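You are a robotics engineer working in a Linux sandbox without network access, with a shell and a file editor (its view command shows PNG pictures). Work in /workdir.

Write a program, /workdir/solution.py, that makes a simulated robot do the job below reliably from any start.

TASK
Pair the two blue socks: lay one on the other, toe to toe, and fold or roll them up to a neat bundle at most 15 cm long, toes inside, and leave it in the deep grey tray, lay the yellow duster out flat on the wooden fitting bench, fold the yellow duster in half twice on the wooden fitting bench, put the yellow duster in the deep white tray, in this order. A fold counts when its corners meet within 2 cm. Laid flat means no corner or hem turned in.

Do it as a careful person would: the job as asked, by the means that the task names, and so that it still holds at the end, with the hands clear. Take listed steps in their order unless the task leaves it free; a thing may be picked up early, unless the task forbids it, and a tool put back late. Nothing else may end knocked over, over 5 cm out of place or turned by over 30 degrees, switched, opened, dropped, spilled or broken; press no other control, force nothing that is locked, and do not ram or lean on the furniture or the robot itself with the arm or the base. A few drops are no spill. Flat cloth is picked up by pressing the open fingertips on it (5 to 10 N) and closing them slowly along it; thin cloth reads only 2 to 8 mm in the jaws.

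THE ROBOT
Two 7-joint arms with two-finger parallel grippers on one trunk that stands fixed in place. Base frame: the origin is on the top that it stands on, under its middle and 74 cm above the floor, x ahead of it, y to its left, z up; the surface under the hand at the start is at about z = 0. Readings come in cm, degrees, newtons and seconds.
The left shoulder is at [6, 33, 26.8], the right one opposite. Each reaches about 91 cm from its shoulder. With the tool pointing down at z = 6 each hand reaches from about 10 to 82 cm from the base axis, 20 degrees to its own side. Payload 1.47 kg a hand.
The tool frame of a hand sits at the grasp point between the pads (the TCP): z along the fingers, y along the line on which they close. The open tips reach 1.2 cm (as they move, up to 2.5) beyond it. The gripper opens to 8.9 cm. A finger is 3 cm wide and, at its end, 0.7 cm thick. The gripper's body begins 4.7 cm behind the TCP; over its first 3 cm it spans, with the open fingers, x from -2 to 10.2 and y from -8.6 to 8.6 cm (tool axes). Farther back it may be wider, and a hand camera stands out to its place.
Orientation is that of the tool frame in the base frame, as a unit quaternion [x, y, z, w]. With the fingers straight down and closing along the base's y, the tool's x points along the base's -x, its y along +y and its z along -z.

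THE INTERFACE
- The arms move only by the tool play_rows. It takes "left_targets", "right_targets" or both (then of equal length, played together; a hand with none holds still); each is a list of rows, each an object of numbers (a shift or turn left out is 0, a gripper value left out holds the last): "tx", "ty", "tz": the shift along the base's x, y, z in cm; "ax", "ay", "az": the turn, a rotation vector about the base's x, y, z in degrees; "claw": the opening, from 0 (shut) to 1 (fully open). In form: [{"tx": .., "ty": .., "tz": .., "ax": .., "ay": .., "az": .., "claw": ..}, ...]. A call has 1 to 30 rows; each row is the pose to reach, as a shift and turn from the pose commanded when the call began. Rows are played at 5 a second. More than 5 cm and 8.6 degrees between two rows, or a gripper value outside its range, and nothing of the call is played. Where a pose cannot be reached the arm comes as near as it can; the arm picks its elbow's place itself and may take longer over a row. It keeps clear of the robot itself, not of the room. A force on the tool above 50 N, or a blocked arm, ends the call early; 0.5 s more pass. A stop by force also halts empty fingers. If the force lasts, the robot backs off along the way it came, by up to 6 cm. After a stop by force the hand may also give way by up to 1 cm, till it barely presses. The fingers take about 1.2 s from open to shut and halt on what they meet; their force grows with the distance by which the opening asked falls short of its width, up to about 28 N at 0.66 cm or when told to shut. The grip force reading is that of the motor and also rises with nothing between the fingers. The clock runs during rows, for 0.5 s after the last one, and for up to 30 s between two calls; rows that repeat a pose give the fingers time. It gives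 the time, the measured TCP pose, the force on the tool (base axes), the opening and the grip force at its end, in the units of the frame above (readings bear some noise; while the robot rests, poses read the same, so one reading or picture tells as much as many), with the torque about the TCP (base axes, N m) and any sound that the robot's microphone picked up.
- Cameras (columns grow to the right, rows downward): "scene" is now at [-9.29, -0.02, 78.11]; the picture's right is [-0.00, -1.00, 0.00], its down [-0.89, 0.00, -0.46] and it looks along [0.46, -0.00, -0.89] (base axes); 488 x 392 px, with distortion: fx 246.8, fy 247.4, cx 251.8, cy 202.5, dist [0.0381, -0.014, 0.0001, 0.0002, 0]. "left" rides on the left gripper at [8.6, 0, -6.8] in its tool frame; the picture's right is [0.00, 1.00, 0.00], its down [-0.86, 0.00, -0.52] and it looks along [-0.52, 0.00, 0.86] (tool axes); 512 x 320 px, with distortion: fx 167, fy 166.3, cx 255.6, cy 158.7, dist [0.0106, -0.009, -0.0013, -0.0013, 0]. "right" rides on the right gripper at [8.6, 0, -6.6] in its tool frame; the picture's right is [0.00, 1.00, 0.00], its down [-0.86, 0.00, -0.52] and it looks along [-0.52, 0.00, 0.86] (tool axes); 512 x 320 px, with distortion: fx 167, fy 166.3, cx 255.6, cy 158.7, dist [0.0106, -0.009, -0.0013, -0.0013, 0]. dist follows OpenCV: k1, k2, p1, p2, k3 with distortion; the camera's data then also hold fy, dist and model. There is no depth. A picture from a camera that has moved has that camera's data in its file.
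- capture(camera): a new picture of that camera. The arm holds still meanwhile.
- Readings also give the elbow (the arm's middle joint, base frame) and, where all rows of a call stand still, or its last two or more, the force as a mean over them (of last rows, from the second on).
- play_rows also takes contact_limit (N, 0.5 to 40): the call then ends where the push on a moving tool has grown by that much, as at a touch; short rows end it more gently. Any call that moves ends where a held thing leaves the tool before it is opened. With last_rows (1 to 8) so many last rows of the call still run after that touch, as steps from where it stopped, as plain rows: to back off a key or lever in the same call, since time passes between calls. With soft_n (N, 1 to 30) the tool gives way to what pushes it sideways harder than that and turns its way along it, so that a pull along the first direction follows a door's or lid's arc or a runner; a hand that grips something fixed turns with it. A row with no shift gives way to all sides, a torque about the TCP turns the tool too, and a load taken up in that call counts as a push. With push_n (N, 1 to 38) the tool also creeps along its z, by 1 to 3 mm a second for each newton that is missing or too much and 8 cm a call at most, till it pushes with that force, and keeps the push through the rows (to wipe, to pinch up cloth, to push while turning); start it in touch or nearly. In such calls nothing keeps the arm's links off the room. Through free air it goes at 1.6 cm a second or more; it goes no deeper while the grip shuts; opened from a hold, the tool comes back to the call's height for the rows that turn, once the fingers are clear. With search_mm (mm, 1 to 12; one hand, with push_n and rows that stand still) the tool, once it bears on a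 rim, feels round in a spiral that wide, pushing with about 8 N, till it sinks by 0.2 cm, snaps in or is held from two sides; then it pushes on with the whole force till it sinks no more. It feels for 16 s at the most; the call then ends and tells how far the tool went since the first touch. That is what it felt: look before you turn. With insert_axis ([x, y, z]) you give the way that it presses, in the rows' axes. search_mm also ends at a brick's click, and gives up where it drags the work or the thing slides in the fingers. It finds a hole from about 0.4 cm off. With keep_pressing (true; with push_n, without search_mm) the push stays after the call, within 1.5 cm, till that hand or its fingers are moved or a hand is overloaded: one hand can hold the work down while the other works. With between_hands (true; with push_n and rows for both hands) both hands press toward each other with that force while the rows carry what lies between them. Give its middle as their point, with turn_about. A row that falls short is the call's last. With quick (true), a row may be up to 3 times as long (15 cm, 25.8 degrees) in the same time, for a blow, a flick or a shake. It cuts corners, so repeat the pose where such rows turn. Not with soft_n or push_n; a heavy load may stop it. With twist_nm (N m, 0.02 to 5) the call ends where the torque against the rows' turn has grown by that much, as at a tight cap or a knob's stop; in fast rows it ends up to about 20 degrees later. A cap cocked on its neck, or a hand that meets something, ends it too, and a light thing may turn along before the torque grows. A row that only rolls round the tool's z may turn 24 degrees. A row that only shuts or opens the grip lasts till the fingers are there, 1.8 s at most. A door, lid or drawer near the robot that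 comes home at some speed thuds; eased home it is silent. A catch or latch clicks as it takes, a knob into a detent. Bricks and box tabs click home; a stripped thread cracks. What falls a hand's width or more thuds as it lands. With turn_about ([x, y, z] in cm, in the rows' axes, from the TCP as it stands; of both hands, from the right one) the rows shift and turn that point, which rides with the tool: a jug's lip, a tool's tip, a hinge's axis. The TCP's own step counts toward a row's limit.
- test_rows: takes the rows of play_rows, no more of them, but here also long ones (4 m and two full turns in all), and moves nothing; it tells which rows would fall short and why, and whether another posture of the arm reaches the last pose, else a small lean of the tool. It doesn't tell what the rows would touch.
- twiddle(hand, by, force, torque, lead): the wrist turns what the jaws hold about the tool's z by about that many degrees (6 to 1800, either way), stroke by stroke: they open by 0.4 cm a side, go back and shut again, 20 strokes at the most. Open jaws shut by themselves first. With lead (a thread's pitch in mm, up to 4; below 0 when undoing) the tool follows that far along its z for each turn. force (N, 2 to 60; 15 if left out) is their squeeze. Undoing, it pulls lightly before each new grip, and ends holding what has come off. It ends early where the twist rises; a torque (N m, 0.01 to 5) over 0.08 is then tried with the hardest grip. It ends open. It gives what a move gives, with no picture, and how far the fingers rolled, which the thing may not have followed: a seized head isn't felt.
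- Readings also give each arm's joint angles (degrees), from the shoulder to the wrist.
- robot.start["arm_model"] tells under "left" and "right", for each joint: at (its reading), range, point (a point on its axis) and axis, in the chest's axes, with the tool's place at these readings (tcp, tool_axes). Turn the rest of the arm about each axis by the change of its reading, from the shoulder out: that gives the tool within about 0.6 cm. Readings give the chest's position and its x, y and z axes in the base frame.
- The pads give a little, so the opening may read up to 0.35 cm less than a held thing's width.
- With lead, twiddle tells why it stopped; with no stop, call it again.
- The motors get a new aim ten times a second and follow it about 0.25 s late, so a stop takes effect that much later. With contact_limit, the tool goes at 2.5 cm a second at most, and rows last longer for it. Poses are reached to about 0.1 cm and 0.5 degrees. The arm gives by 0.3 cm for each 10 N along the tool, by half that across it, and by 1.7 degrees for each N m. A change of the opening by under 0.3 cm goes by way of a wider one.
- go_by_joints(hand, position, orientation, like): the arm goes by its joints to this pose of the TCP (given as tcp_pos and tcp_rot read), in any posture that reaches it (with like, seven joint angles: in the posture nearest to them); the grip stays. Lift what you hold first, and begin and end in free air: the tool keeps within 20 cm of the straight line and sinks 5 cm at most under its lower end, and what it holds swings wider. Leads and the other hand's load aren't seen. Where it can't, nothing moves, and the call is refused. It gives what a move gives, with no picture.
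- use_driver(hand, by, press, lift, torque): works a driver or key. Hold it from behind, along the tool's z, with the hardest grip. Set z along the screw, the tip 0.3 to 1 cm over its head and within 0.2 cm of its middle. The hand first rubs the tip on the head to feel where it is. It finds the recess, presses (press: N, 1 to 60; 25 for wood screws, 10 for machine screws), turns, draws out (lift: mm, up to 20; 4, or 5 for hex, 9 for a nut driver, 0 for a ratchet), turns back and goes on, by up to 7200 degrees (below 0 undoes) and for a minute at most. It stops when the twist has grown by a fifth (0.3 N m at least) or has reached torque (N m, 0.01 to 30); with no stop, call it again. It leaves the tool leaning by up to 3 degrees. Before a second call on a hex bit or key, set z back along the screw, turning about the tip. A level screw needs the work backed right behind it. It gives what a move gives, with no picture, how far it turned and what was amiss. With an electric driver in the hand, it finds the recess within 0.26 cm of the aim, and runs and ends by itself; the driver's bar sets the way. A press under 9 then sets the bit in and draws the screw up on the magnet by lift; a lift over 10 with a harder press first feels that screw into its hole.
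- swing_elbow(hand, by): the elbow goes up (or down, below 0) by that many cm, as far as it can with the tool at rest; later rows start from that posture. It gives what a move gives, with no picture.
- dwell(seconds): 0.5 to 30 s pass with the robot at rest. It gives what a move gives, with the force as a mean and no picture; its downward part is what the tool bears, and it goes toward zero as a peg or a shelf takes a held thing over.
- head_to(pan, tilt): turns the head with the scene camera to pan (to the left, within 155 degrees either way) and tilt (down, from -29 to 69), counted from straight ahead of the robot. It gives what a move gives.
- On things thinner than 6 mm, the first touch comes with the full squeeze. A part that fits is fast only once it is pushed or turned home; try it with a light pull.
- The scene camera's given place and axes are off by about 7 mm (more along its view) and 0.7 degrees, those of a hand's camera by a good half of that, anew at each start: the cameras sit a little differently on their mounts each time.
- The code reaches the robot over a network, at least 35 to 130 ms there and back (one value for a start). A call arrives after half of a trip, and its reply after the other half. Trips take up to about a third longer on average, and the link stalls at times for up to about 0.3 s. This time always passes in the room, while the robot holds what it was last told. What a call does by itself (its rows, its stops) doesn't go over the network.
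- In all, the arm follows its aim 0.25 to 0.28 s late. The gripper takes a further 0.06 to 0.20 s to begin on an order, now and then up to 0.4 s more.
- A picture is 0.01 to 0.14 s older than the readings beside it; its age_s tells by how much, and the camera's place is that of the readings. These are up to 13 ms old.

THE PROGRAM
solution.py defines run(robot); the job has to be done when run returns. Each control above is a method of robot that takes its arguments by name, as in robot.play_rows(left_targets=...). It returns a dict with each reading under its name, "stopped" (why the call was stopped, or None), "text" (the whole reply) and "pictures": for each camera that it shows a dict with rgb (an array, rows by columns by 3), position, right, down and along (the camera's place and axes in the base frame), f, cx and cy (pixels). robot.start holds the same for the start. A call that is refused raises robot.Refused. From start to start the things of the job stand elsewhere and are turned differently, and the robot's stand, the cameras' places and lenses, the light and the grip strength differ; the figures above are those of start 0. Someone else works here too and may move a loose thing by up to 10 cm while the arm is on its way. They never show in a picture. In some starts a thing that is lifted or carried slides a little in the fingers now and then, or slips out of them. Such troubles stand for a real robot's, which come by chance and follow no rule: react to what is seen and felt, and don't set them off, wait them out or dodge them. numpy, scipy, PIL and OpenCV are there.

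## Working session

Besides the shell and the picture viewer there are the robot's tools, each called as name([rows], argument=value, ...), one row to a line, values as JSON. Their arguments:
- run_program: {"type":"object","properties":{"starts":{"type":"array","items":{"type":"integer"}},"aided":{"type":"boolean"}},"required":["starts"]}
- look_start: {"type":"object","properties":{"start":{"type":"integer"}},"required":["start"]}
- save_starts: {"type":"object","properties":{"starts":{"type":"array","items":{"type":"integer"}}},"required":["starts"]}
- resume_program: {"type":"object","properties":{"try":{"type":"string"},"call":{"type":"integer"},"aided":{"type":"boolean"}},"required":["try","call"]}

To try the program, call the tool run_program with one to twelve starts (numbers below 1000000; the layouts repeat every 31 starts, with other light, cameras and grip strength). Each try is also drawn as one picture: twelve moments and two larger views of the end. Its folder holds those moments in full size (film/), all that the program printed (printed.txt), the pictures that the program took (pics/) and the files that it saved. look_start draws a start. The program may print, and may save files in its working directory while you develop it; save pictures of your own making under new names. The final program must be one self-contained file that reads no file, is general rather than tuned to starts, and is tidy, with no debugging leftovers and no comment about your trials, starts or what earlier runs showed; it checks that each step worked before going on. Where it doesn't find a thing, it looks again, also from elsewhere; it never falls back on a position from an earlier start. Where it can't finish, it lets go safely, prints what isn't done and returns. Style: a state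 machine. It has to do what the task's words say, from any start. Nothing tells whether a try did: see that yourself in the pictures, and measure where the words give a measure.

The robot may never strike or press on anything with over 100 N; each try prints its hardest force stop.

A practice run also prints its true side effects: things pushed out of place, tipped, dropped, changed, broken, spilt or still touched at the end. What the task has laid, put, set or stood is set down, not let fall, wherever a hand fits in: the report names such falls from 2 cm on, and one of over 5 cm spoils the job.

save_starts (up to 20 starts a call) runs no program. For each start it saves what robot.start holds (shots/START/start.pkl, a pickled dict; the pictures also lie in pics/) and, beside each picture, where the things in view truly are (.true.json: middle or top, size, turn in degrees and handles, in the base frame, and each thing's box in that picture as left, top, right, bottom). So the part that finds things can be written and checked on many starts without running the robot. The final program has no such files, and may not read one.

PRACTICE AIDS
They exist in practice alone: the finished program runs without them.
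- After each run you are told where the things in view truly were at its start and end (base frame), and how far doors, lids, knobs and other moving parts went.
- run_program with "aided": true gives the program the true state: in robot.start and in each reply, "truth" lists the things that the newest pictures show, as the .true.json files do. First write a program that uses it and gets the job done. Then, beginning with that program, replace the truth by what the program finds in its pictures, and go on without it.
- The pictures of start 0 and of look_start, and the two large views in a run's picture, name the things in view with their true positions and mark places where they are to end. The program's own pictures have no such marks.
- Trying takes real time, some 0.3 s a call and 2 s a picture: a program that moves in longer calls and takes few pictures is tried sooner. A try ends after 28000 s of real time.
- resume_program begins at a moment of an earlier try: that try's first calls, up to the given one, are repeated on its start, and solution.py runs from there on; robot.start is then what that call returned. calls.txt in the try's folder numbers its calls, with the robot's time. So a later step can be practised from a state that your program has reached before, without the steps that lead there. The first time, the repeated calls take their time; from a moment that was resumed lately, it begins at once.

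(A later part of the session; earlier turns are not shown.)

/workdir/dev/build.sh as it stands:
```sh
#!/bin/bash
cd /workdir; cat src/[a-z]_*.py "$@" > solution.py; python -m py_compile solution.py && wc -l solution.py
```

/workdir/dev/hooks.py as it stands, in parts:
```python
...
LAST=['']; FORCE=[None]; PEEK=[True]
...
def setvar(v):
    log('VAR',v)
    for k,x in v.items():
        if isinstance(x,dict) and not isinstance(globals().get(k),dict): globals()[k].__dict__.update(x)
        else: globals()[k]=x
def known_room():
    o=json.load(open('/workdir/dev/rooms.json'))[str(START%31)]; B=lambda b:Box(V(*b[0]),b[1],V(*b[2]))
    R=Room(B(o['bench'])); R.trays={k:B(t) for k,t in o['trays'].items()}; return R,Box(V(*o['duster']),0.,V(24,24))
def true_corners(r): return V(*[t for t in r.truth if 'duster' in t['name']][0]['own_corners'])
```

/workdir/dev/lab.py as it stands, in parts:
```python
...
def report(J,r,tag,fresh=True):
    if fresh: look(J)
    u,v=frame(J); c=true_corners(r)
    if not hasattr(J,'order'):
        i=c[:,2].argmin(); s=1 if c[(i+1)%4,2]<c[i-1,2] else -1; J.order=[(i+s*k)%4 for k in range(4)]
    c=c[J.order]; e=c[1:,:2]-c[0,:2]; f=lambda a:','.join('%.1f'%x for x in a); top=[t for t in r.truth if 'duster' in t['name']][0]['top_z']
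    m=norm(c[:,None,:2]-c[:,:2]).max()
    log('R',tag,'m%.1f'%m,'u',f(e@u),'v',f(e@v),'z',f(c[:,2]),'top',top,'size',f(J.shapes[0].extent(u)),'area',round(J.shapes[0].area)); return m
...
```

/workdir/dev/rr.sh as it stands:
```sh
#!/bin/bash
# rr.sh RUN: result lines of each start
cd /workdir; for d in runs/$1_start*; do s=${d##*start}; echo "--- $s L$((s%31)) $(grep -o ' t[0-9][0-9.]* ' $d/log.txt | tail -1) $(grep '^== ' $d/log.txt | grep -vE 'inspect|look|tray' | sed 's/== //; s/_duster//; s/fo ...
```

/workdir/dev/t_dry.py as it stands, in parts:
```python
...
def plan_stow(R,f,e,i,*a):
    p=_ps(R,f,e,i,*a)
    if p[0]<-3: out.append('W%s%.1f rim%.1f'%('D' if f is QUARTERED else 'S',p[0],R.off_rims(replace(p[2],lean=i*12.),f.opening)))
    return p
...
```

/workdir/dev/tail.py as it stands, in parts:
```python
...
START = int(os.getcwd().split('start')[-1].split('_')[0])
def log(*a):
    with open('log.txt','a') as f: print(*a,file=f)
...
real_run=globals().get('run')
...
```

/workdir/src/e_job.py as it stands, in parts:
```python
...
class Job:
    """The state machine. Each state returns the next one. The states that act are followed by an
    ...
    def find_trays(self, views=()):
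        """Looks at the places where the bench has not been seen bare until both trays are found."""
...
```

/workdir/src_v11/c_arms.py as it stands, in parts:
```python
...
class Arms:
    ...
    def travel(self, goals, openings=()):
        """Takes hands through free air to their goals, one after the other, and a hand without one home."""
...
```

```bash
cd /workdir && sed -i "s/    if p\[0\]<-3: out.append('W/    if p[0]<-3 and sys._getframe(1).f_code.co_name=='stow': out.append('W/" dev/t_dry.py && cat > dev/e26.py <<'E'
CAP=560; PEEK[0]=False
def set_order(J,c):
    u=J.folds[1]; s=(c[:,:2]-c[:,:2].mean(0))@u>0; to,fr=[sorted([i for i in range(4) if s[i]==k],key=lambda i:c[i,2]) for k in(True,False)]
    J.order=[to[0],to[1],fr[1],fr[0]]
def main(r):
    Q=eval(open('/workdir/dev/plan.txt').read()).get(START,{}); setvar(Q); C1=[None]
    def survey(J):
        R,b=known_room(); J.room=J.arms.room=R; J.places['duster']=b; J.arms.travel({})
        if len(R.trays)<2: J.find_trays()
        J.find_tray=lambda n:R.trays[n]
        return J.inspect_duster
    if Q.get('DUSTER'): Job.survey=survey
    def accept(J,shape): log('R WOULD RESTART',shape.box.size,round(shape.area)); return shape.area<2.6*J.halving.half.size.prod()/2**len(J.folds)
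    if not Q.get('RESTART'): Job.accept=accept
    def force(J,nxt):
        if nxt==J.fold_in_quarter: C1[0]=true_corners(r)
        if len(J.folds)==2 and LAST[0] in('fold_in_quarter','stow_duster'):
            keep=J.folds
            if LAST[0]=='fold_in_quarter': set_order(J,C1[0])
            report(J,r,LAST[0][:4]+' '+('S' if 2*J.halving.half.size[1]>J.halving.half.size[0] else 'L'),False); J.folds=keep
        return None if r.t>CAP else nxt
    FORCE[0]=force; real_run(r)
E
echo "{}" > dev/plan.txt; dev/build.sh; timeout 500 python dev/t_dry.py 0 2 28; dev/build.sh dev/tail.py dev/hooks.py dev/lab.py dev/e26.py; head -30 dev/fake.py | cut -c1-200
```

```text
2097 solution.py
0 0 cpu10 sw70 el0 H-0.4 | H-0.1 | H-0.1
2 0 cpu12 sw92 el0 H-0.1 | H-0.1 | H-0.1 | PD-1.7 l10 | H-0.1 | PD-1.7 l10
28 25 cpu12 sw90 el16 drag_duster {range: 0.4} | spread_duster {clear: -1.7, range: 0.1} | spread_duster {clear: -2.0, range: 1.3} | spread_duster !the right hand fell short | H-2.0 | fold_in_half {clear: -4.1} | H-0.3 | fold_in_half !the right hand fell short | fold_in_quarter {clear: -2.1} | H-0.2 | fold_in_half {clear: -2.0}
2247 solution.py
exec(open('/workdir/dev/kin.py').read())
class Fake:
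    """kinematic stand-in with the min-norm follower"""
    class Refused(Exception): pass
    def __init__(s,start,verbose=True):
        s.start=dict(pickle.load(open(f'/workdir/shots/{start}/start.pkl','rb'))); s.r=dict(s.start); s.verbose=verbose; s.rows=s.swings=0; s.room=None; s.worst={}; s.t=0
    def put(s,hand,J):
        a=Arm.at_joints(hand,J); s.r[hand+'_tcp_pos']=list(a.tip-finger_length(0.)*a.tool[2]); s.r[hand+'_tcp_rot']=list(Rotation.from_matrix(a.tool).inv().as_quat()); s.r[hand+'_joint angles']=list(J
    def watch(s,hand,Q):
        a=Arm.at_joints(hand,Q)
        for k,x in(('wall',s.room.off_walls(a).min()),('clear',s.room.clearance(a).min()),('range',in_range(Q).min())): s.worst[k]=min(s.worst.get(k,9),round(float(x),1))
    def go_by_joints(s,hand,position,orientation,like):
        if s.verbose: print('swing',hand,np.round(position),np.round(like))
        p=Pose.of_tool(np.array(position),Rotation.from_quat(orientation),0.); q=follow(hand,np.array(like),[p]*3,0.)[-1]
        Q=sweep(np.array(s.r[hand+'_joint angles']),q); t=Arm.at_joints(hand,Q).tip
        if norm(t[-1]-raised(p.xy,p.z))>0.5: raise s.Refused('out of reach')
        if norm(t-sweep(t[0],t[-1])).max()>22 or t[:,2].min()<min(t[0,2],t[-1,2])-5: raise s.Refused('bow')
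        s.watch(hand,Q); s.t+=1+np.abs(Q[-1]-Q[0]).max()/60
        s.put(hand,q); s.swings+=1; return dict(s.r,stopped=None)
    def play_rows(s,**k):
        for hand in HANDS:
            if hand+'_targets' in k:
                T=k[hand+'_targets']; assert len(T)<=30; prev=(np.zeros(3),Rotation.identity()); P=[]
                for t in T:
                    cur=(np.array([t['tx'],t['ty'],t['tz']]),Rotation.from_rotvec([t['ax'],t['ay'],t['az']],degrees=True))
                    assert norm(cur[0]-prev[0])<5 and np.degrees((cur[1]*prev[1].inv()).magnitude())<8.6,(norm(cur[0]-prev[0]),np.degrees((cur[1]*prev[1].inv()).magnitude())); prev=cur
                    P.append(Pose.of_tool(np.array(s.r[hand+'_tcp_pos'])+cur[0],cur[1]*Rotation.from_quat(s.r[hand+'_tcp_rot']),0.))
                Q=follow(hand,np.array(s.r[hand+'_joint angles']),P,0.); s.watch(hand,Q); s.put(hand,Q[-1])
                s.r[hand+'_gripper_width']=max(T[-1]['claw']*OPEN,0.8); s.rows+=len(T)
        s.t+=0.7+len(T)/5
```

run_program(starts=[592,594,599,601,617,610,591,602,606,612,607,619], aided=true)

```text
start 592: the program ran to its end; ended at 389 s after 203 calls; force stops 0; side effects: none; picture: runs/040_start592/film.png
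truly, at the start (base frame, cm): deep grey tray top [37.1, 52.4, 0.4], turned -143.0 degrees; blue sock middle [62.7, 34.4, 0.3], its own corners (two of the hem, then the upper outer ends) [[53.0, 50.3, 0.6], [56.3, 28.9, 0.2], [77.5, 21.7, 0.3], [79.4, 29.0, 0.6]], the middle of its top edge [61.5, 37.2, 0.2], 100% lying open; blue sock middle [54.4, 26.1, 0.3], its own corners (two of the hem, then the upper outer ends) [[44.7, 42.0, 0.6], [48.0, 20.6, 0.2], [69.2, 13.4, 0.3], [71.2, 20.7, 0.6]], the middle of its top edge [53.2, 28.9, 0.2], 100% lying open; yellow duster middle [55.6, 4.4, 1.9], its own corners [[66.6, 2.3, 1.5], [58.5, -4.7, 0.3], [43.8, 7.8, 0.5], [65.6, 8.6, 1.5]], 30% lying open; wooden fitting bench top [17.0, -3.5, 0.0], turned -135.0 degrees; deep white tray top [16.0, 11.4, 0.4], turned 52.0 degrees; deep grey tray middle [37.1, 52.4, 2.3], turned -143.0 degrees; deep white tray middle [16.0, 11.4, 2.3], turned 52.0 degrees
truly, at the end (base frame, cm): deep grey tray top [37.1, 52.4, 0.4], turned -143.0 degrees; blue sock middle [36.7, 55.2, 1.9], its own corners (two of the hem, then the upper outer ends) [[35.8, 52.7, 1.2], [36.3, 49.1, 2.9], [38.3, 49.5, 1.1], [43.3, 53.8, 0.9]], the middle of its top edge [41.4, 56.2, 1.3], 32% lying open; blue sock middle [36.1, 54.4, 1.8], its own corners (two of the hem, then the upper outer ends) [[36.9, 55.2, 1.7], [34.1, 49.4, 1.6], [37.0, 47.4, 0.6], [41.9, 52.1, 0.6]], the middle of its top edge [40.4, 55.6, 3.3], 37% lying open; yellow duster middle [16.5, 10.7, 1.8], its own corners [[25.3, 12.3, 0.9], [25.6, 13.4, 1.1], [25.7, 11.2, 1.5], [24.3, 11.7, 0.7]], 27% lying open; wooden fitting bench top [17.0, -3.5, 0.0], turned -135.0 degrees; deep white tray top [16.0, 11.4, 0.4], turned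 52.0 degrees; deep white tray middle [16.0, 11.4, 2.3], turned 52.0 degrees
The job is done.

start 594: the program ran to its end; ended at 163 s after 80 calls; force stops 0; side effects: none; picture: runs/040_start594/film.png
truly, at the start (base frame, cm): deep grey tray top [45.9, 58.1, 0.4], turned -135.0 degrees; blue sock middle [73.3, 45.0, 0.3], its own corners (two of the hem, then the upper outer ends) [[63.6, 60.9, 0.6], [66.9, 39.5, 0.2], [88.1, 32.3, 0.3], [90.0, 39.6, 0.6]], the middle of its top edge [72.1, 47.8, 0.2], 100% lying open; blue sock middle [65.0, 36.7, 0.3], its own corners (two of the hem, then the upper outer ends) [[55.3, 52.6, 0.6], [58.6, 31.2, 0.2], [79.8, 24.0, 0.3], [81.8, 31.3, 0.6]], the middle of its top edge [63.8, 39.5, 0.2], 100% lying open; yellow duster middle [66.2, 15.0, 1.9], its own corners [[77.2, 12.9, 1.5], [69.1, 5.9, 0.3], [54.4, 18.4, 0.5], [76.2, 19.2, 1.5]], 30% lying open; wooden fitting bench top [27.6, 7.1, 0.0], turned -135.0 degrees; deep white tray top [36.6, 14.0, 0.4], turned -48.0 degrees; deep grey tray middle [45.9, 58.1, 2.3], turned -135.0 degrees; deep white tray middle [36.6, 14.0, 2.3], turned -48.0 degrees
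truly, at the end (base frame, cm): deep grey tray top [45.9, 58.1, 0.4], turned -135.0 degrees; blue sock middle [73.3, 45.0, 0.3], its own corners (two of the hem, then the upper outer ends) [[63.6, 60.9, 0.6], [66.9, 39.5, 0.2], [88.1, 32.3, 0.3], [90.0, 39.6, 0.6]], the middle of its top edge [72.1, 47.8, 0.2], 100% lying open; blue sock middle [65.1, 36.7, 0.3], its own corners (two of the hem, then the upper outer ends) [[55.3, 52.5, 0.5], [58.8, 31.2, 0.2], [79.5, 24.5, 0.2], [81.7, 31.2, 0.7]], the middle of its top edge [63.9, 39.5, 0.2], 100% lying open; yellow duster middle [65.4, 21.9, 1.8], its own corners [[77.0, 26.2, 0.6], [72.2, 11.9, 0.3], [54.1, 17.7, 0.3], [68.3, 35.1, 0.6]], 38% lying open; wooden fitting bench top [27.6, 7.1, 0.0], turned -135.0 degrees; deep white tray top [36.6, 14.0, 0.4], turned -48.0 degrees; deep grey tray middle [45.9, 58.1, 2.3], turned -135.0 degrees; deep white tray middle [36.6, 14.0, 2.3], turned -48.0 degrees
Giving up at lay_out_sock. Last setback: the left hand fell short.
Not done: pairing the socks; folding the socks to a bundle; leaving the bundle in the grey tray; laying the duster out flat; folding the duster in half; folding it in half again; putting it in the white tray.

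start 599: the program ran to its end; ended at 502 s after 273 calls; force stops 0; side effects: none; picture: runs/040_start599/film.png
truly, at the start (base frame, cm): deep grey tray top [46.0, 62.3, 0.4], turned 143.0 degrees; blue sock middle [69.7, 41.5, 0.3], its own corners (two of the hem, then the upper outer ends) [[60.0, 57.3, 0.6], [63.3, 35.9, 0.2], [84.6, 28.7, 0.3], [86.5, 36.0, 0.6]], the middle of its top edge [68.6, 44.2, 0.2], 100% lying open; blue sock middle [61.5, 33.2, 0.3], its own corners (two of the hem, then the upper outer ends) [[51.8, 49.0, 0.6], [55.1, 27.7, 0.2], [76.3, 20.5, 0.3], [78.2, 27.8, 0.6]], the middle of its top edge [60.3, 35.9, 0.2], 100% lying open; yellow duster middle [62.7, 11.5, 1.9], its own corners [[73.6, 9.4, 1.5], [65.5, 2.4, 0.3], [50.8, 14.9, 0.5], [72.7, 15.6, 1.5]], 30% lying open; wooden fitting bench top [24.0, 3.5, 0.0], turned -135.0 degrees; deep white tray top [27.6, 41.4, 0.4], turned -131.0 degrees; deep white tray middle [27.6, 41.4, 2.3], turned -131.0 degrees; deep grey tray middle [46.0, 62.3, 2.3], turned 143.0 degrees
truly, at the end (base frame, cm): blue sock middle [45.2, 64.5, 2.0], its own corners (two of the hem, then the upper outer ends) [[46.3, 64.9, 2.2], [44.2, 58.8, 2.0], [48.2, 58.9, 0.6], [51.8, 64.5, 0.6]], the middle of its top edge [48.9, 66.4, 3.6], 36% lying open; yellow duster middle [27.5, 41.4, 1.7], its own corners [[27.6, 51.0, 0.7], [28.7, 50.6, 1.1], [27.5, 50.0, 2.6], [27.0, 49.7, 0.7]], 27% lying open; wooden fitting bench top [24.0, 3.5, 0.0], turned -135.0 degrees; deep white tray top [27.6, 41.4, 0.4], turned -131.0 degrees; deep white tray middle [27.6, 41.4, 2.3], turned -131.0 degrees; deep grey tray middle [46.0, 62.3, 2.3], turned 143.0 degrees
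The job is done.

start 601: the program ran to its end; ended at 449 s after 246 calls; force stops 0; side effects: none; picture: runs/040_start601/film.png
truly, at the start (base frame, cm): deep grey tray top [43.6, 59.8, 0.4], turned -129.0 degrees; blue sock middle [69.7, 41.5, 0.3], its own corners (two of the hem, then the upper outer ends) [[60.0, 57.3, 0.6], [63.3, 35.9, 0.2], [84.6, 28.7, 0.3], [86.5, 36.0, 0.6]], the middle of its top edge [68.6, 44.2, 0.2], 100% lying open; blue sock middle [61.5, 33.2, 0.3], its own corners (two of the hem, then the upper outer ends) [[51.8, 49.0, 0.6], [55.1, 27.7, 0.2], [76.3, 20.5, 0.3], [78.2, 27.8, 0.6]], the middle of its top edge [60.3, 35.9, 0.2], 100% lying open; yellow duster middle [62.7, 11.5, 1.9], its own corners [[73.6, 9.4, 1.5], [65.5, 2.4, 0.3], [50.8, 14.9, 0.5], [72.7, 15.6, 1.5]], 30% lying open; wooden fitting bench top [24.0, 3.5, 0.0], turned -135.0 degrees; deep white tray top [26.4, 38.4, 0.4], turned -147.0 degrees; deep grey tray middle [43.6, 59.8, 2.3], turned -129.0 degrees; deep white tray middle [26.4, 38.4, 2.3], turned -147.0 degrees
truly, at the end (base frame, cm): deep grey tray top [43.6, 59.8, 0.4], turned -129.0 degrees; blue sock middle [42.1, 62.0, 2.1], its own corners (two of the hem, then the upper outer ends) [[42.5, 59.9, 1.6], [42.9, 55.4, 3.0], [43.9, 57.1, 1.0], [47.5, 61.7, 1.2]], the middle of its top edge [46.5, 63.6, 2.0], 28% lying open; blue sock middle [42.4, 62.0, 2.0], its own corners (two of the hem, then the upper outer ends) [[42.7, 62.3, 2.2], [41.0, 56.2, 2.3], [44.7, 56.4, 0.6], [48.6, 61.7, 0.6]], the middle of its top edge [46.6, 63.4, 3.5], 35% lying open; yellow duster middle [26.6, 37.4, 1.8], its own corners [[28.9, 45.9, 1.0], [28.8, 46.6, 1.3],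 [29.8, 45.6, 2.8], [29.6, 44.9, 0.7]], 27% lying open; wooden fitting bench top [24.0, 3.5, 0.0], turned -135.0 degrees; deep white tray top [26.4, 38.4, 0.4], turned -147.0 degrees; deep white tray middle [26.4, 38.4, 2.3], turned -147.0 degrees; deep grey tray middle [43.6, 59.8, 2.3], turned -129.0 degrees
The job is done.

start 617: the program ran to its end; ended at 430 s after 243 calls; force stops 0; side effects: none; picture: runs/040_start617/film.png
truly, at the start (base frame, cm): deep grey tray top [42.8, 59.3, 0.4], turned -125.0 degrees; blue sock middle [69.7, 41.5, 0.3], its own corners (two of the hem, then the upper outer ends) [[60.0, 57.3, 0.6], [63.3, 35.9, 0.2], [84.5, 28.8, 0.3], [86.5, 36.1, 0.6]], the middle of its top edge [68.6, 44.2, 0.2], 100% lying open; blue sock middle [61.5, 33.2, 0.3], its own corners (two of the hem, then the upper outer ends) [[51.7, 49.1, 0.6], [55.1, 27.7, 0.2], [76.3, 20.5, 0.3], [78.2, 27.8, 0.6]], the middle of its top edge [60.3, 36.0, 0.2], 100% lying open; yellow duster middle [62.7, 11.5, 1.9], its own corners [[73.6, 9.4, 1.5], [65.5, 2.4, 0.3], [50.8, 14.9, 0.5], [72.7, 15.6, 1.5]], 30% lying open; wooden fitting bench top [24.0, 3.5, 0.0], turned -135.0 degrees; deep white tray top [29.7, 36.4, 0.4], turned 58.0 degrees; deep grey tray middle [42.8, 59.3, 2.3], turned -125.0 degrees; deep white tray middle [29.7, 36.4, 2.3], turned 58.0 degrees
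truly, at the end (base frame, cm): blue sock middle [42.2, 61.2, 2.0], its own corners (two of the hem, then the upper outer ends) [[43.3, 61.9, 1.8], [40.8, 55.2, 2.0], [44.7, 56.1, 0.6], [47.8, 61.8, 0.5]], the middle of its top edge [46.2, 62.3, 3.8], 35% lying open; yellow duster middle [30.8, 36.4, 1.7], its own corners [[32.8, 27.6, 2.2], [32.9, 27.4, 1.2], [33.1, 28.8, 0.7], [33.1, 29.4, 4.8]], 27% lying open; wooden fitting bench top [24.0, 3.5, 0.0], turned -135.0 degrees; deep white tray top [29.7, 36.4, 0.4], turned 58.0 degrees; deep white tray middle [29.7, 36.4, 2.3], turned 58.0 degrees; deep grey tray middle [42.8, 59.3, 2.3], turned -125.0 degrees
The job is done.

start 610: the program ran to its end; ended at 413 s after 227 calls; force stops 0; side effects: none; picture: runs/040_start610/film.png
truly, at the start (base frame, cm): deep grey tray top [34.6, 50.3, 0.4], turned -147.0 degrees; blue sock middle [62.7, 34.4, 0.3], its own corners (two of the hem, then the upper outer ends) [[53.0, 50.3, 0.6], [56.3, 28.9, 0.2], [77.5, 21.7, 0.3], [79.4, 29.0, 0.6]], the middle of its top edge [61.5, 37.2, 0.2], 100% lying open; blue sock middle [54.4, 26.1, 0.3], its own corners (two of the hem, then the upper outer ends) [[44.7, 42.0, 0.6], [48.0, 20.6, 0.2], [69.2, 13.4, 0.3], [71.2, 20.7, 0.6]], the middle of its top edge [53.2, 28.9, 0.2], 100% lying open; yellow duster middle [55.6, 4.4, 1.9], its own corners [[66.6, 2.3, 1.5], [58.5, -4.7, 0.3], [43.8, 7.8, 0.5], [65.6, 8.6, 1.5]], 30% lying open; wooden fitting bench top [17.0, -3.5, 0.0], turned -135.0 degrees; deep white tray top [17.7, 14.3, 0.4], turned 31.0 degrees; deep grey tray middle [34.6, 50.3, 2.3], turned -147.0 degrees; deep white tray middle [17.7, 14.3, 2.3], turned 31.0 degrees
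truly, at the end (base frame, cm): blue sock middle [34.2, 52.5, 1.9], its own corners (two of the hem, then the upper outer ends) [[34.1, 51.4, 1.3], [32.5, 45.9, 2.0], [35.1, 47.8, 0.9], [40.7, 51.8, 1.5]], the middle of its top edge [39.1, 52.2, 2.2], 31% lying open; blue sock middle [34.2, 52.4, 1.9], its own corners (two of the hem, then the upper outer ends) [[34.8, 52.8, 1.6], [31.3, 46.8, 1.9], [34.8, 46.8, 0.6], [40.2, 51.4, 0.6]], the middle of its top edge [38.8, 51.8, 3.7], 35% lying open; yellow duster middle [17.7, 14.1, 1.8], its own corners [[15.5, 5.3, 1.9], [15.9, 4.6, 1.1], [15.1, 5.7, 0.7], [15.3, 5.5, 2.5]], 26% lying open; wooden fitting bench top [17.0, -3.5, 0.0], turned -135.0 degrees; deep white tray top [17.7, 14.3, 0.4], turned 31.0 degrees; deep white tray middle [17.7, 14.3, 2.3], turned 31.0 degrees
The job is done.

start 591: the program ran to its end; ended at 458 s after 251 calls; force stops 0; side effects: none; picture: runs/040_start591/film.png
truly, at the start (base frame, cm): deep grey tray top [1.9, 79.2, 0.4], turned -87.0 degrees; blue sock middle [34.9, 83.7, 0.3], its own corners (two of the hem, then the upper outer ends) [[16.9, 88.0, 0.6], [34.3, 75.2, 0.2], [54.4, 85.1, 0.3], [50.6, 91.7, 0.6]], the middle of its top edge [32.2, 84.8, 0.2], 100% lying open; blue sock middle [35.0, 72.0, 0.3], its own corners (two of the hem, then the upper outer ends) [[16.9, 76.3, 0.6], [34.3, 63.5, 0.2], [54.4, 73.4, 0.3], [50.6, 80.0, 0.6]], the middle of its top edge [32.2, 73.1, 0.2], 100% lying open; yellow duster middle [51.2, 57.5, 1.9], its own corners [[60.4, 63.7, 1.5], [59.6, 53.0, 0.3], [40.4, 51.5, 0.5], [55.3, 67.5, 1.5]], 30% lying open; wooden fitting bench top [29.5, 24.5, 0.0], turned -90.0 degrees; deep white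 tray top [6.8, 52.7, 0.4], turned 172.0 degrees; deep white tray middle [6.8, 52.7, 2.3], turned 172.0 degrees
truly, at the end (base frame, cm): deep grey tray top [1.9, 79.2, 0.4], turned -87.0 degrees; blue sock middle [-0.2, 80.3, 2.3], its own corners (two of the hem, then the upper outer ends) [[0.8, 79.0, 2.1], [4.0, 75.5, 1.6], [4.2, 79.0, 1.0], [4.4, 83.1, 1.1]], the middle of its top edge [1.9, 84.1, 3.0], 31% lying open; blue sock middle [-0.1, 80.1, 2.1], its own corners (two of the hem, then the upper outer ends) [[0.0, 80.9, 2.6], [2.0, 75.0, 1.6], [4.3, 77.7, 0.7], [4.1, 83.5, 0.5]], the middle of its top edge [1.8, 83.3, 4.5], 35% lying open; yellow duster middle [7.4, 51.9, 1.8], its own corners [[14.3, 58.5, 1.1], [13.6, 57.9, 0.8], [13.3, 57.1, 0.7], [14.7, 57.8, 2.3]], 26% lying open; wooden fitting bench top [29.5, 24.5, 0.0], turned -90.0 degrees; deep white tray top [6.8, 52.7, 0.4], turned 172.0 degrees; deep white tray middle [6.8, 52.7, 2.3], turned 172.0 degrees; deep grey tray middle [1.9, 79.2, 2.3], turned -87.0 degrees
The job is done.

start 602: the program ran to its end; ended at 475 s after 251 calls; force stops 0; side effects: none; picture: runs/040_start602/film.png
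truly, at the start (base frame, cm): deep grey tray top [5.0, 79.0, 0.4], turned -86.0 degrees; blue sock middle [35.0, 83.6, 0.3], its own corners (two of the hem, then the upper outer ends) [[16.9, 88.0, 0.6], [34.4, 75.2, 0.2], [54.4, 85.1, 0.3], [50.7, 91.7, 0.6]], the middle of its top edge [32.2, 84.8, 0.2], 100% lying open; blue sock middle [35.0, 71.9, 0.3], its own corners (two of the hem, then the upper outer ends) [[16.9, 76.3, 0.6], [34.4, 63.5, 0.2], [54.4, 73.4, 0.3], [50.7, 80.0, 0.6]], the middle of its top edge [32.2, 73.1, 0.2], 100% lying open; yellow duster middle [51.2, 57.4, 1.9], its own corners [[60.4, 63.7, 1.5], [59.7, 53.0, 0.3], [40.4, 51.5, 0.5], [55.3, 67.5, 1.5]], 30% lying open; wooden fitting bench top [29.5, 24.5, 0.0], turned -90.0 degrees; deep white tray middle [6.0, 50.8, 2.3], turned -98.0 degrees
truly, at the end (base frame, cm): deep grey tray top [5.0, 79.0, 0.4], turned -86.0 degrees; blue sock middle [2.3, 79.2, 2.3], its own corners (two of the hem, then the upper outer ends) [[3.5, 78.8, 2.1], [7.6, 75.5, 2.2], [7.5, 78.0, 0.9], [6.3, 84.4, 2.3]], the middle of its top edge [3.6, 83.6, 2.2], 30% lying open; blue sock middle [2.5, 79.3, 2.2], its own corners (two of the hem, then the upper outer ends) [[2.5, 79.8, 2.6], [5.5, 74.4, 2.1], [8.4, 78.4, 0.6], [7.2, 84.6, 0.9]], the middle of its top edge [3.4, 83.1, 3.6], 36% lying open; yellow duster middle [5.8, 50.5, 1.8], its own corners [[12.0, 55.5, 0.7], [12.2, 57.3, 2.9], [12.7, 57.3, 1.1], [12.4, 57.2, 0.7]], 26% lying open; wooden fitting bench top [29.5, 24.5, 0.0], turned -90.0 degrees; deep white tray top [6.0, 50.8, 0.4], turned -98.0 degrees; deep white tray middle [6.0, 50.8, 2.3], turned -98.0 degrees; deep grey tray middle [5.0, 79.0, 2.3], turned -86.0 degrees
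The job is done.

start 606: the program ran to its end; ended at 452 s after 241 calls; force stops 0; side effects: none; picture: runs/040_start606/film.png
truly, at the start (base frame, cm): deep grey tray top [4.1, 78.3, 0.4], turned -95.0 degrees; blue sock middle [34.9, 83.7, 0.3], its own corners (two of the hem, then the upper outer ends) [[16.9, 88.0, 0.6], [34.3, 75.2, 0.2], [54.4, 85.1, 0.3], [50.6, 91.7, 0.6]], the middle of its top edge [32.2, 84.8, 0.2], 100% lying open; blue sock middle [35.0, 72.0, 0.3], its own corners (two of the hem, then the upper outer ends) [[16.9, 76.3, 0.6], [34.3, 63.5, 0.2], [54.4, 73.4, 0.3], [50.6, 80.0, 0.6]], the middle of its top edge [32.2, 73.1, 0.2], 100% lying open; yellow duster middle [51.2, 57.5, 1.9], its own corners [[60.4, 63.7, 1.5], [59.6, 53.0, 0.3], [40.4, 51.5, 0.5], [55.3, 67.5, 1.5]], 30% lying open; wooden fitting bench top [29.5, 24.5, 0.0], turned -90.0 degrees; deep white tray top [5.3, 54.8, 0.4], turned -91.0 degrees
truly, at the end (base frame, cm): deep grey tray top [4.1, 78.3, 0.4], turned -95.0 degrees; blue sock middle [2.1, 78.9, 1.9], its own corners (two of the hem, then the upper outer ends) [[3.7, 78.3, 1.3], [6.8, 73.9, 2.6], [6.9, 77.7, 1.0], [6.2, 84.3, 1.4]], the middle of its top edge [4.5, 82.7, 2.0], 33% lying open; blue sock middle [2.3, 79.1, 1.9], its own corners (two of the hem, then the upper outer ends) [[2.5, 79.3, 1.7], [4.4, 73.9, 1.7], [8.5, 77.0, 0.6], [7.8, 83.6, 0.6]], the middle of its top edge [4.5, 82.8, 3.7], 35% lying open; yellow duster middle [4.4, 54.8, 1.9], its own corners [[10.4, 62.0, 1.0], [12.1, 60.5, 0.9], [11.0, 61.4, 2.7], [9.3, 61.1, 0.7]], 27% lying open; wooden fitting bench top [29.5, 24.5, 0.0], turned -90.0 degrees; deep white tray top [5.3,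 54.8, 0.4], turned -91.0 degrees; deep white tray middle [5.3, 54.8, 2.3], turned -91.0 degrees; deep grey tray middle [4.1, 78.3, 2.3], turned -95.0 degrees
The job is done.

start 612: the program ran to its end; ended at 463 s after 248 calls; force stops 0; side effects: none; picture: runs/040_start612/film.png
truly, at the start (base frame, cm): deep grey tray top [3.9, 76.9, 0.4], turned -76.0 degrees; blue sock middle [34.9, 83.7, 0.3], its own corners (two of the hem, then the upper outer ends) [[16.9, 88.0, 0.6], [34.3, 75.2, 0.2], [54.4, 85.1, 0.3], [50.6, 91.7, 0.6]], the middle of its top edge [32.2, 84.8, 0.2], 100% lying open; blue sock middle [35.0, 72.0, 0.3], its own corners (two of the hem, then the upper outer ends) [[16.9, 76.3, 0.6], [34.3, 63.5, 0.2], [54.4, 73.4, 0.3], [50.6, 80.0, 0.6]], the middle of its top edge [32.2, 73.1, 0.2], 100% lying open; yellow duster middle [51.2, 57.5, 1.9], its own corners [[60.4, 63.7, 1.5], [59.6, 53.0, 0.3], [40.4, 51.5, 0.5], [55.3, 67.5, 1.5]], 30% lying open; wooden fitting bench top [29.5, 24.5, 0.0], turned -90.0 degrees; deep white tray top [16.1, 52.6, 0.4], turned -88.0 degrees; deep white tray middle [16.1, 52.6, 2.3], turned -88.0 degrees
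truly, at the end (base frame, cm): deep grey tray top [3.9, 76.9, 0.4], turned -76.0 degrees; blue sock middle [1.7, 76.4, 2.2], its own corners (two of the hem, then the upper outer ends) [[3.4, 76.8, 2.2], [7.5, 73.4, 2.5], [6.8, 75.5, 0.7], [4.6, 82.0, 1.7]], the middle of its top edge [2.2, 80.6, 2.2], 30% lying open; blue sock middle [1.5, 77.3, 2.1], its own corners (two of the hem, then the upper outer ends) [[2.3, 78.5, 2.1], [5.6, 73.3, 2.4], [7.7, 77.1, 0.6], [4.7, 82.8, 0.8]], the middle of its top edge [1.9, 81.6, 3.2], 34% lying open; yellow duster middle [16.4, 52.0, 1.9], its own corners [[10.7, 59.2, 0.8], [11.9, 60.1, 0.7], [10.9, 58.9, 2.4], [11.3, 57.5, 0.7]], 27% lying open; wooden fitting bench top [29.5, 24.5, 0.0], turned -90.0 degrees; deep white tray top [16.1, 52.6, 0.4], turned -88.0 degrees; deep white tray middle [16.1, 52.6, 2.3], turned -88.0 degrees; deep grey tray middle [3.9, 76.9, 2.3], turned -76.0 degrees
The job is done.

start 607: the program ran to its end; ended at 393 s after 195 calls; force stops 0; side effects: none; picture: runs/040_start607/film.png
truly, at the start (base frame, cm): blue sock middle [40.0, 58.6, 0.3], its own corners (two of the hem, then the upper outer ends) [[21.9, 63.0, 0.6], [39.4, 50.2, 0.2], [59.4, 60.1, 0.3], [55.7, 66.7, 0.6]], the middle of its top edge [37.2, 59.8, 0.2], 100% lying open; blue sock middle [40.0, 46.9, 0.3], its own corners (two of the hem, then the upper outer ends) [[21.9, 51.3, 0.6], [39.4, 38.5, 0.2], [59.4, 48.4, 0.3], [55.7, 55.0, 0.6]], the middle of its top edge [37.2, 48.1, 0.2], 100% lying open; yellow duster middle [56.2, 32.4, 1.9], its own corners [[65.4, 38.7, 1.5], [64.7, 28.0, 0.3], [45.4, 26.5, 0.5], [60.3, 42.5, 1.5]], 30% lying open; wooden fitting bench top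 [34.5, -0.5, 0.0], turned -90.0 degrees; deep white tray top [29.5, 19.6, 0.4], turned -48.0 degrees; deep white tray middle [29.5, 19.6, 2.3], turned -48.0 degrees; deep grey tray middle [9.0, 53.8, 2.3], turned -91.0 degrees
truly, at the end (base frame, cm): deep grey tray top [9.0, 53.8, 0.4], turned -91.0 degrees; blue sock middle [10.5, 55.6, 2.1], its own corners (two of the hem, then the upper outer ends) [[9.2, 56.0, 1.6], [5.4, 60.0, 2.0], [5.3, 57.1, 1.0], [6.6, 50.2, 1.6]], the middle of its top edge [8.4, 51.6, 2.3], 31% lying open; blue sock middle [10.3, 55.6, 2.0], its own corners (two of the hem, then the upper outer ends) [[9.9, 54.8, 2.0], [7.2, 60.8, 2.2], [4.5, 57.3, 0.7], [6.8, 51.1, 0.5]], the middle of its top edge [7.9, 51.8, 3.8], 33% lying open; yellow duster middle [29.6, 19.4, 1.8], its own corners [[20.3, 19.5, 0.7], [20.2, 21.6, 0.7], [20.4, 20.2, 1.7], [22.4, 19.5, 0.7]], 28% lying open; wooden fitting bench top [34.5, -0.5, 0.0], turned -90.0 degrees; deep white tray top [29.5, 19.6, 0.4], turned -48.0 degrees; deep grey tray middle [9.0, 53.8, 2.3], turned -91.0 degrees; deep white tray middle [29.5, 19.6, 2.3], turned -48.0 degrees
The job is done.

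start 619: the program ran to its end; ended at 429 s after 212 calls; force stops 0; side effects: none; picture: runs/040_start619/film.png
truly, at the start (base frame, cm): deep grey tray top [3.0, 64.0, 0.4], turned -98.0 degrees; blue sock middle [35.0, 73.6, 0.3], its own corners (two of the hem, then the upper outer ends) [[16.9, 78.0, 0.6], [34.4, 65.2, 0.2], [54.4, 75.1, 0.3], [50.7, 81.7, 0.6]], the middle of its top edge [32.2, 74.8, 0.2], 100% lying open; blue sock middle [35.0, 61.9, 0.3], its own corners (two of the hem, then the upper outer ends) [[16.9, 66.3, 0.6], [34.4, 53.5, 0.2], [54.4, 63.4, 0.3], [50.7, 70.0, 0.6]], the middle of its top edge [32.2, 63.1, 0.2], 100% lying open; yellow duster middle [51.2, 47.4, 1.9], its own corners [[60.4, 53.7, 1.5], [59.7, 43.0, 0.3], [40.4, 41.5, 0.5], [55.3, 57.5, 1.5]], 30% lying open; wooden fitting bench top [29.5, 14.5, 0.0], turned -90.0 degrees; deep white tray top [29.1, 25.0, 0.4], turned -172.0 degrees; deep white tray middle [29.1, 25.0, 2.3], turned -172.0 degrees
truly, at the end (base frame, cm): blue sock middle [0.7, 64.4, 2.0], its own corners (two of the hem, then the upper outer ends) [[2.0, 62.9, 1.3], [5.8, 60.5, 4.1], [4.4, 61.0, 0.8], [4.2, 68.2, 1.0]], the middle of its top edge [3.7, 69.0, 1.9], 29% lying open; blue sock middle [1.1, 64.8, 1.9], its own corners (two of the hem, then the upper outer ends) [[1.1, 65.3, 1.6], [3.5, 59.4, 3.3], [6.7, 61.8, 0.6], [6.8, 68.6, 1.0]], the middle of its top edge [4.0, 68.7, 3.3], 35% lying open; yellow duster middle [29.8, 24.9, 1.7], its own corners [[35.8, 31.1, 0.7], [34.4, 32.0, 2.9], [35.2, 32.3, 1.5], [35.7, 32.7, 0.7]], 27% lying open; wooden fitting bench top [29.5, 14.5, 0.0], turned -90.0 degrees; deep white tray top [29.1, 25.0, 0.4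], turned -172.0 degrees; deep white tray middle [29.1, 25.0, 2.3], turned -172.0 degrees
The job is done.
```

```bash
cd /workdir; cp -r src src_v12; dev/rr.sh 040 | cut -c1-190; python dev/stages.py 040 | grep F1
```

```text
--- 591 L2  t457.9  survey draw_sock stackS fold_toes fold_heels stowS drag spread spread half quarter stow 
R fold S m1.5 u 1.4,1.5,0.9 v -0.0,0.4,0.2 z 0.3,0.7,1.2,1.8 top 3.6 size 15.3,15.4 area 224
R stow S m1.7 u 0.8,1.5,0.8 v 0.3,0.9,1.4 z 0.7,0.8,1.1,2.3 top 3.7 size 15.1,15.4 area 216
--- 592 L3  t388.7  survey draw_sock draw_sock stackS fold_toes fold_heels stowS drag spread half quarter stow 
R WOULD RESTART [28.86 14.87] 412
R fold S m1.8 u 1.1,1.7,0.3 v 0.0,-0.5,0.7 z 0.3,0.7,1.3,1.9 top 3.6 size 15.3,15.7 area 230
R stow S m2.2 u 1.1,2.1,0.4 v 0.5,0.0,1.4 z 0.7,0.9,1.1,1.5 top 3.9 size 15.4,15.5 area 223
--- 594 L5  t163.0  survey draw_sock lay_out_sock lay_out_sock lay_out_sock lay_out_sock 
SETBACK a move was refused: row 1 steps farther than a row can; nothing moved
SETBACK the left hand fell short
SETBACK the left hand fell short
SETBACK the left hand fell short
SETBACK the left hand fell short
--- 599 L10  t501.3  survey draw_sock draw_sock draw_sock stackS fold_toes fold_heels stowS drag spread spread half quarter stow 
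R fold S m1.7 u 1.1,1.7,0.1 v 0.4,-0.2,-0.5 z 0.3,0.8,1.2,2.1 top 3.4 size 15.4,15.6 area 229
R stow S m1.9 u 1.3,1.9,0.6 v 0.6,-0.4,-0.1 z 0.7,0.7,1.1,2.6 top 3.6 size 15.5,15.8 area 220
--- 601 L12  t448.8  survey draw_sock draw_sock stackS fold_toes fold_heels stowS drag spread half quarter stow 
R fold S m1.6 u 1.0,1.6,0.2 v -0.1,-0.1,-0.2 z 0.3,0.8,1.7,2.5 top 3.1 size 15.5,15.5 area 228
R stow S m1.9 u 1.2,1.9,0.5 v -0.2,0.0,0.5 z 0.7,1.0,1.3,2.8 top 3.7 size 15.5,15.0 area 217
--- 602 L13  t474.9  survey draw_sock draw_sock stackS fold_toes fold_heels stowS drag spread spread half quarter stow 
R WOULD RESTART [30.08 14.38] 397
R fold S m1.9 u 1.4,1.7,1.2 v 0.4,1.0,-0.1 z 0.3,0.8,1.6,2.5 top 4.1 size 15.3,16.2 area 230
R stow S m1.9 u 1.7,1.8,1.8 v 0.4,0.7,0.2 z 0.7,0.7,1.1,2.9 top 3.9 size 14.6,15.0 area 208
--- 606 L17  t452.1  survey draw_sock draw_sock stackS fold_toes fold_heels stowS drag spread half quarter stow 
R fold S m1.9 u 0.6,1.6,-0.3 v 0.7,-0.4,-0.2 z 0.3,0.9,1.4,2.7 top 3.2 size 15.5,15.5 area 230
R stow S m2.9 u 1.1,2.8,1.7 v 0.9,-0.5,0.3 z 0.7,1.0,0.9,2.7 top 3.9 size 15.3,15.8 area 221
--- 607 L18  t393.1  survey draw_sock draw_sock stackS fold_toes fold_heels stowS drag spread half quarter stow 
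R fold S m2.2 u 0.7,2.1,0.8 v 0.3,-0.6,-0.6 z 0.4,0.9,1.1,2.1 top 3.6 size 15.4,15.4 area 229
R stow S m3.0 u 1.3,3.0,1.8 v 1.6,0.3,1.1 z 0.7,0.7,0.7,1.7 top 3.7 size 15.6,15.7 area 228
--- 610 L21  t413.2  survey draw_sock draw_sock stackS fold_toes fold_heels stowS drag spread half quarter stow 
R fold S m1.1 u 1.0,0.2,-0.0 v 0.1,0.4,-0.3 z 0.3,1.0,1.5,2.1 top 3.9 size 14.6,15.4 area 219
R stow S m1.4 u 1.4,0.6,0.3 v -0.1,-0.1,-0.1 z 0.7,1.1,1.9,2.5 top 3.5 size 14.4,15.2 area 207
--- 612 L23  t462.7  survey draw_sock stackS fold_toes fold_heels stowS drag spread spread half quarter stow 
R fold S m2.4 u 1.2,2.4,0.3 v -0.1,-0.4,-0.3 z 0.3,0.7,1.1,2.1 top 3.4 size 15.7,15.4 area 231
R stow S m2.7 u 1.6,2.7,1.3 v 0.8,-0.3,0.6 z 0.7,0.8,0.7,2.4 top 3.9 size 15.9,15.1 area 224
--- 617 L28  t429.5  survey draw_sock stackS fold_toes fold_heels stowS drag spread half quarter stow stow 
R fold S m2.3 u 1.5,-0.3,1.3 v -0.0,-1.5,-0.2 z 0.5,1.2,2.4,2.0 top 3.7 size 15.7,15.5 area 227
SETBACK stopped in row 16 (left hand): the arm was blocked (hand on something outside); the commanded pose is now the measured one
R stow S m1.9 u 1.7,0.1,1.5 v 0.1,-0.8,0.1 z 0.3,0.9,2.5,1.5 top 3.5 size 15.5,15.5 area 222
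R stow S m2.0 u 1.3,-0.5,1.2 v 0.6,-0.3,0.4 z 0.7,1.2,4.8,2.2 top 4.8 size 15.5,15.2 area 214
--- 619 L30  t428.7  survey draw_sock draw_sock stackS fold_toes fold_heels stowS drag spread spread half quarter stow 
R fold S m1.7 u 1.4,1.4,1.0 v 0.4,-0.2,-1.3 z 0.3,0.8,1.8,2.5 top 3.8 size 14.9,15.5 area 225
R stow S m1.7 u 1.6,1.3,1.1 v 0.1,-0.4,-1.2 z 0.7,0.7,1.5,2.9 top 3.5 size 14.7,15.7 area 218
591 S F1  1.4  0.0 -1.3  0.6 | F2 u 1.4  1.5  0.9 v 0.0  0.4  0.2 z 0.3  0.7  1.2  1.8 m1.5
592 S F1  1.0 -0.1 -0.6 -0.9 | F2 u 1.1  1.7  0.2 v 0.1 -0.3  0.7 z 0.3  0.7  1.3  1.9 m1.8
599 S F1  1.2  0.2 -1.2  0.8 | F2 u 1.1  1.7  0.1 v 0.4 -0.2 -0.5 z 0.3  0.8  1.2  2.1 m1.7
601 S F1  1.0 -0.1 -1.6  0.3 | F2 u 1.0  1.6  0.2 v-0.1 -0.1 -0.2 z 0.3  0.8  1.7  2.5 m1.6
602 S F1  1.1 -2.6 -1.2 -6.7 | F2 u 1.4  1.6  1.2 v 0.5  1.1 -0.0 z 0.3  0.8  1.6  2.5 m1.9
606 S F1  0.7  0.6 -1.2  0.4 | F2 u 0.6  1.6 -0.3 v 0.7 -0.3 -0.2 z 0.3  0.9  1.4  2.7 m1.9
607 S F1  0.7  0.1 -1.3 -0.2 | F2 u 0.7  2.1  0.8 v 0.3 -0.6 -0.6 z 0.4  0.9  1.1  2.1 m2.2
610 S F1  1.0  0.1 -1.5  0.3 | F2 u 1.0  0.2 -0.0 v 0.1  0.4 -0.3 z 0.3  1.0  1.5  2.1 m1.1
612 S F1  1.2 -0.0 -1.1  0.6 | F2 u 1.2  2.4  0.3 v-0.0 -0.3 -0.3 z 0.3  0.7  1.1  2.1 m2.4
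617 S F1  1.5 -0.0 -1.5  1.3 | F2 u 1.5  1.3 -0.3 v-0.1 -0.2 -1.4 z 0.5  1.2  2.0  2.4 m2.3
619 S F1  1.4  0.4 -1.1  1.0 | F2 u 1.4  1.4  1.0 v 0.4 -0.2 -1.3 z 0.3  0.8  1.8  2.5 m1.7
```

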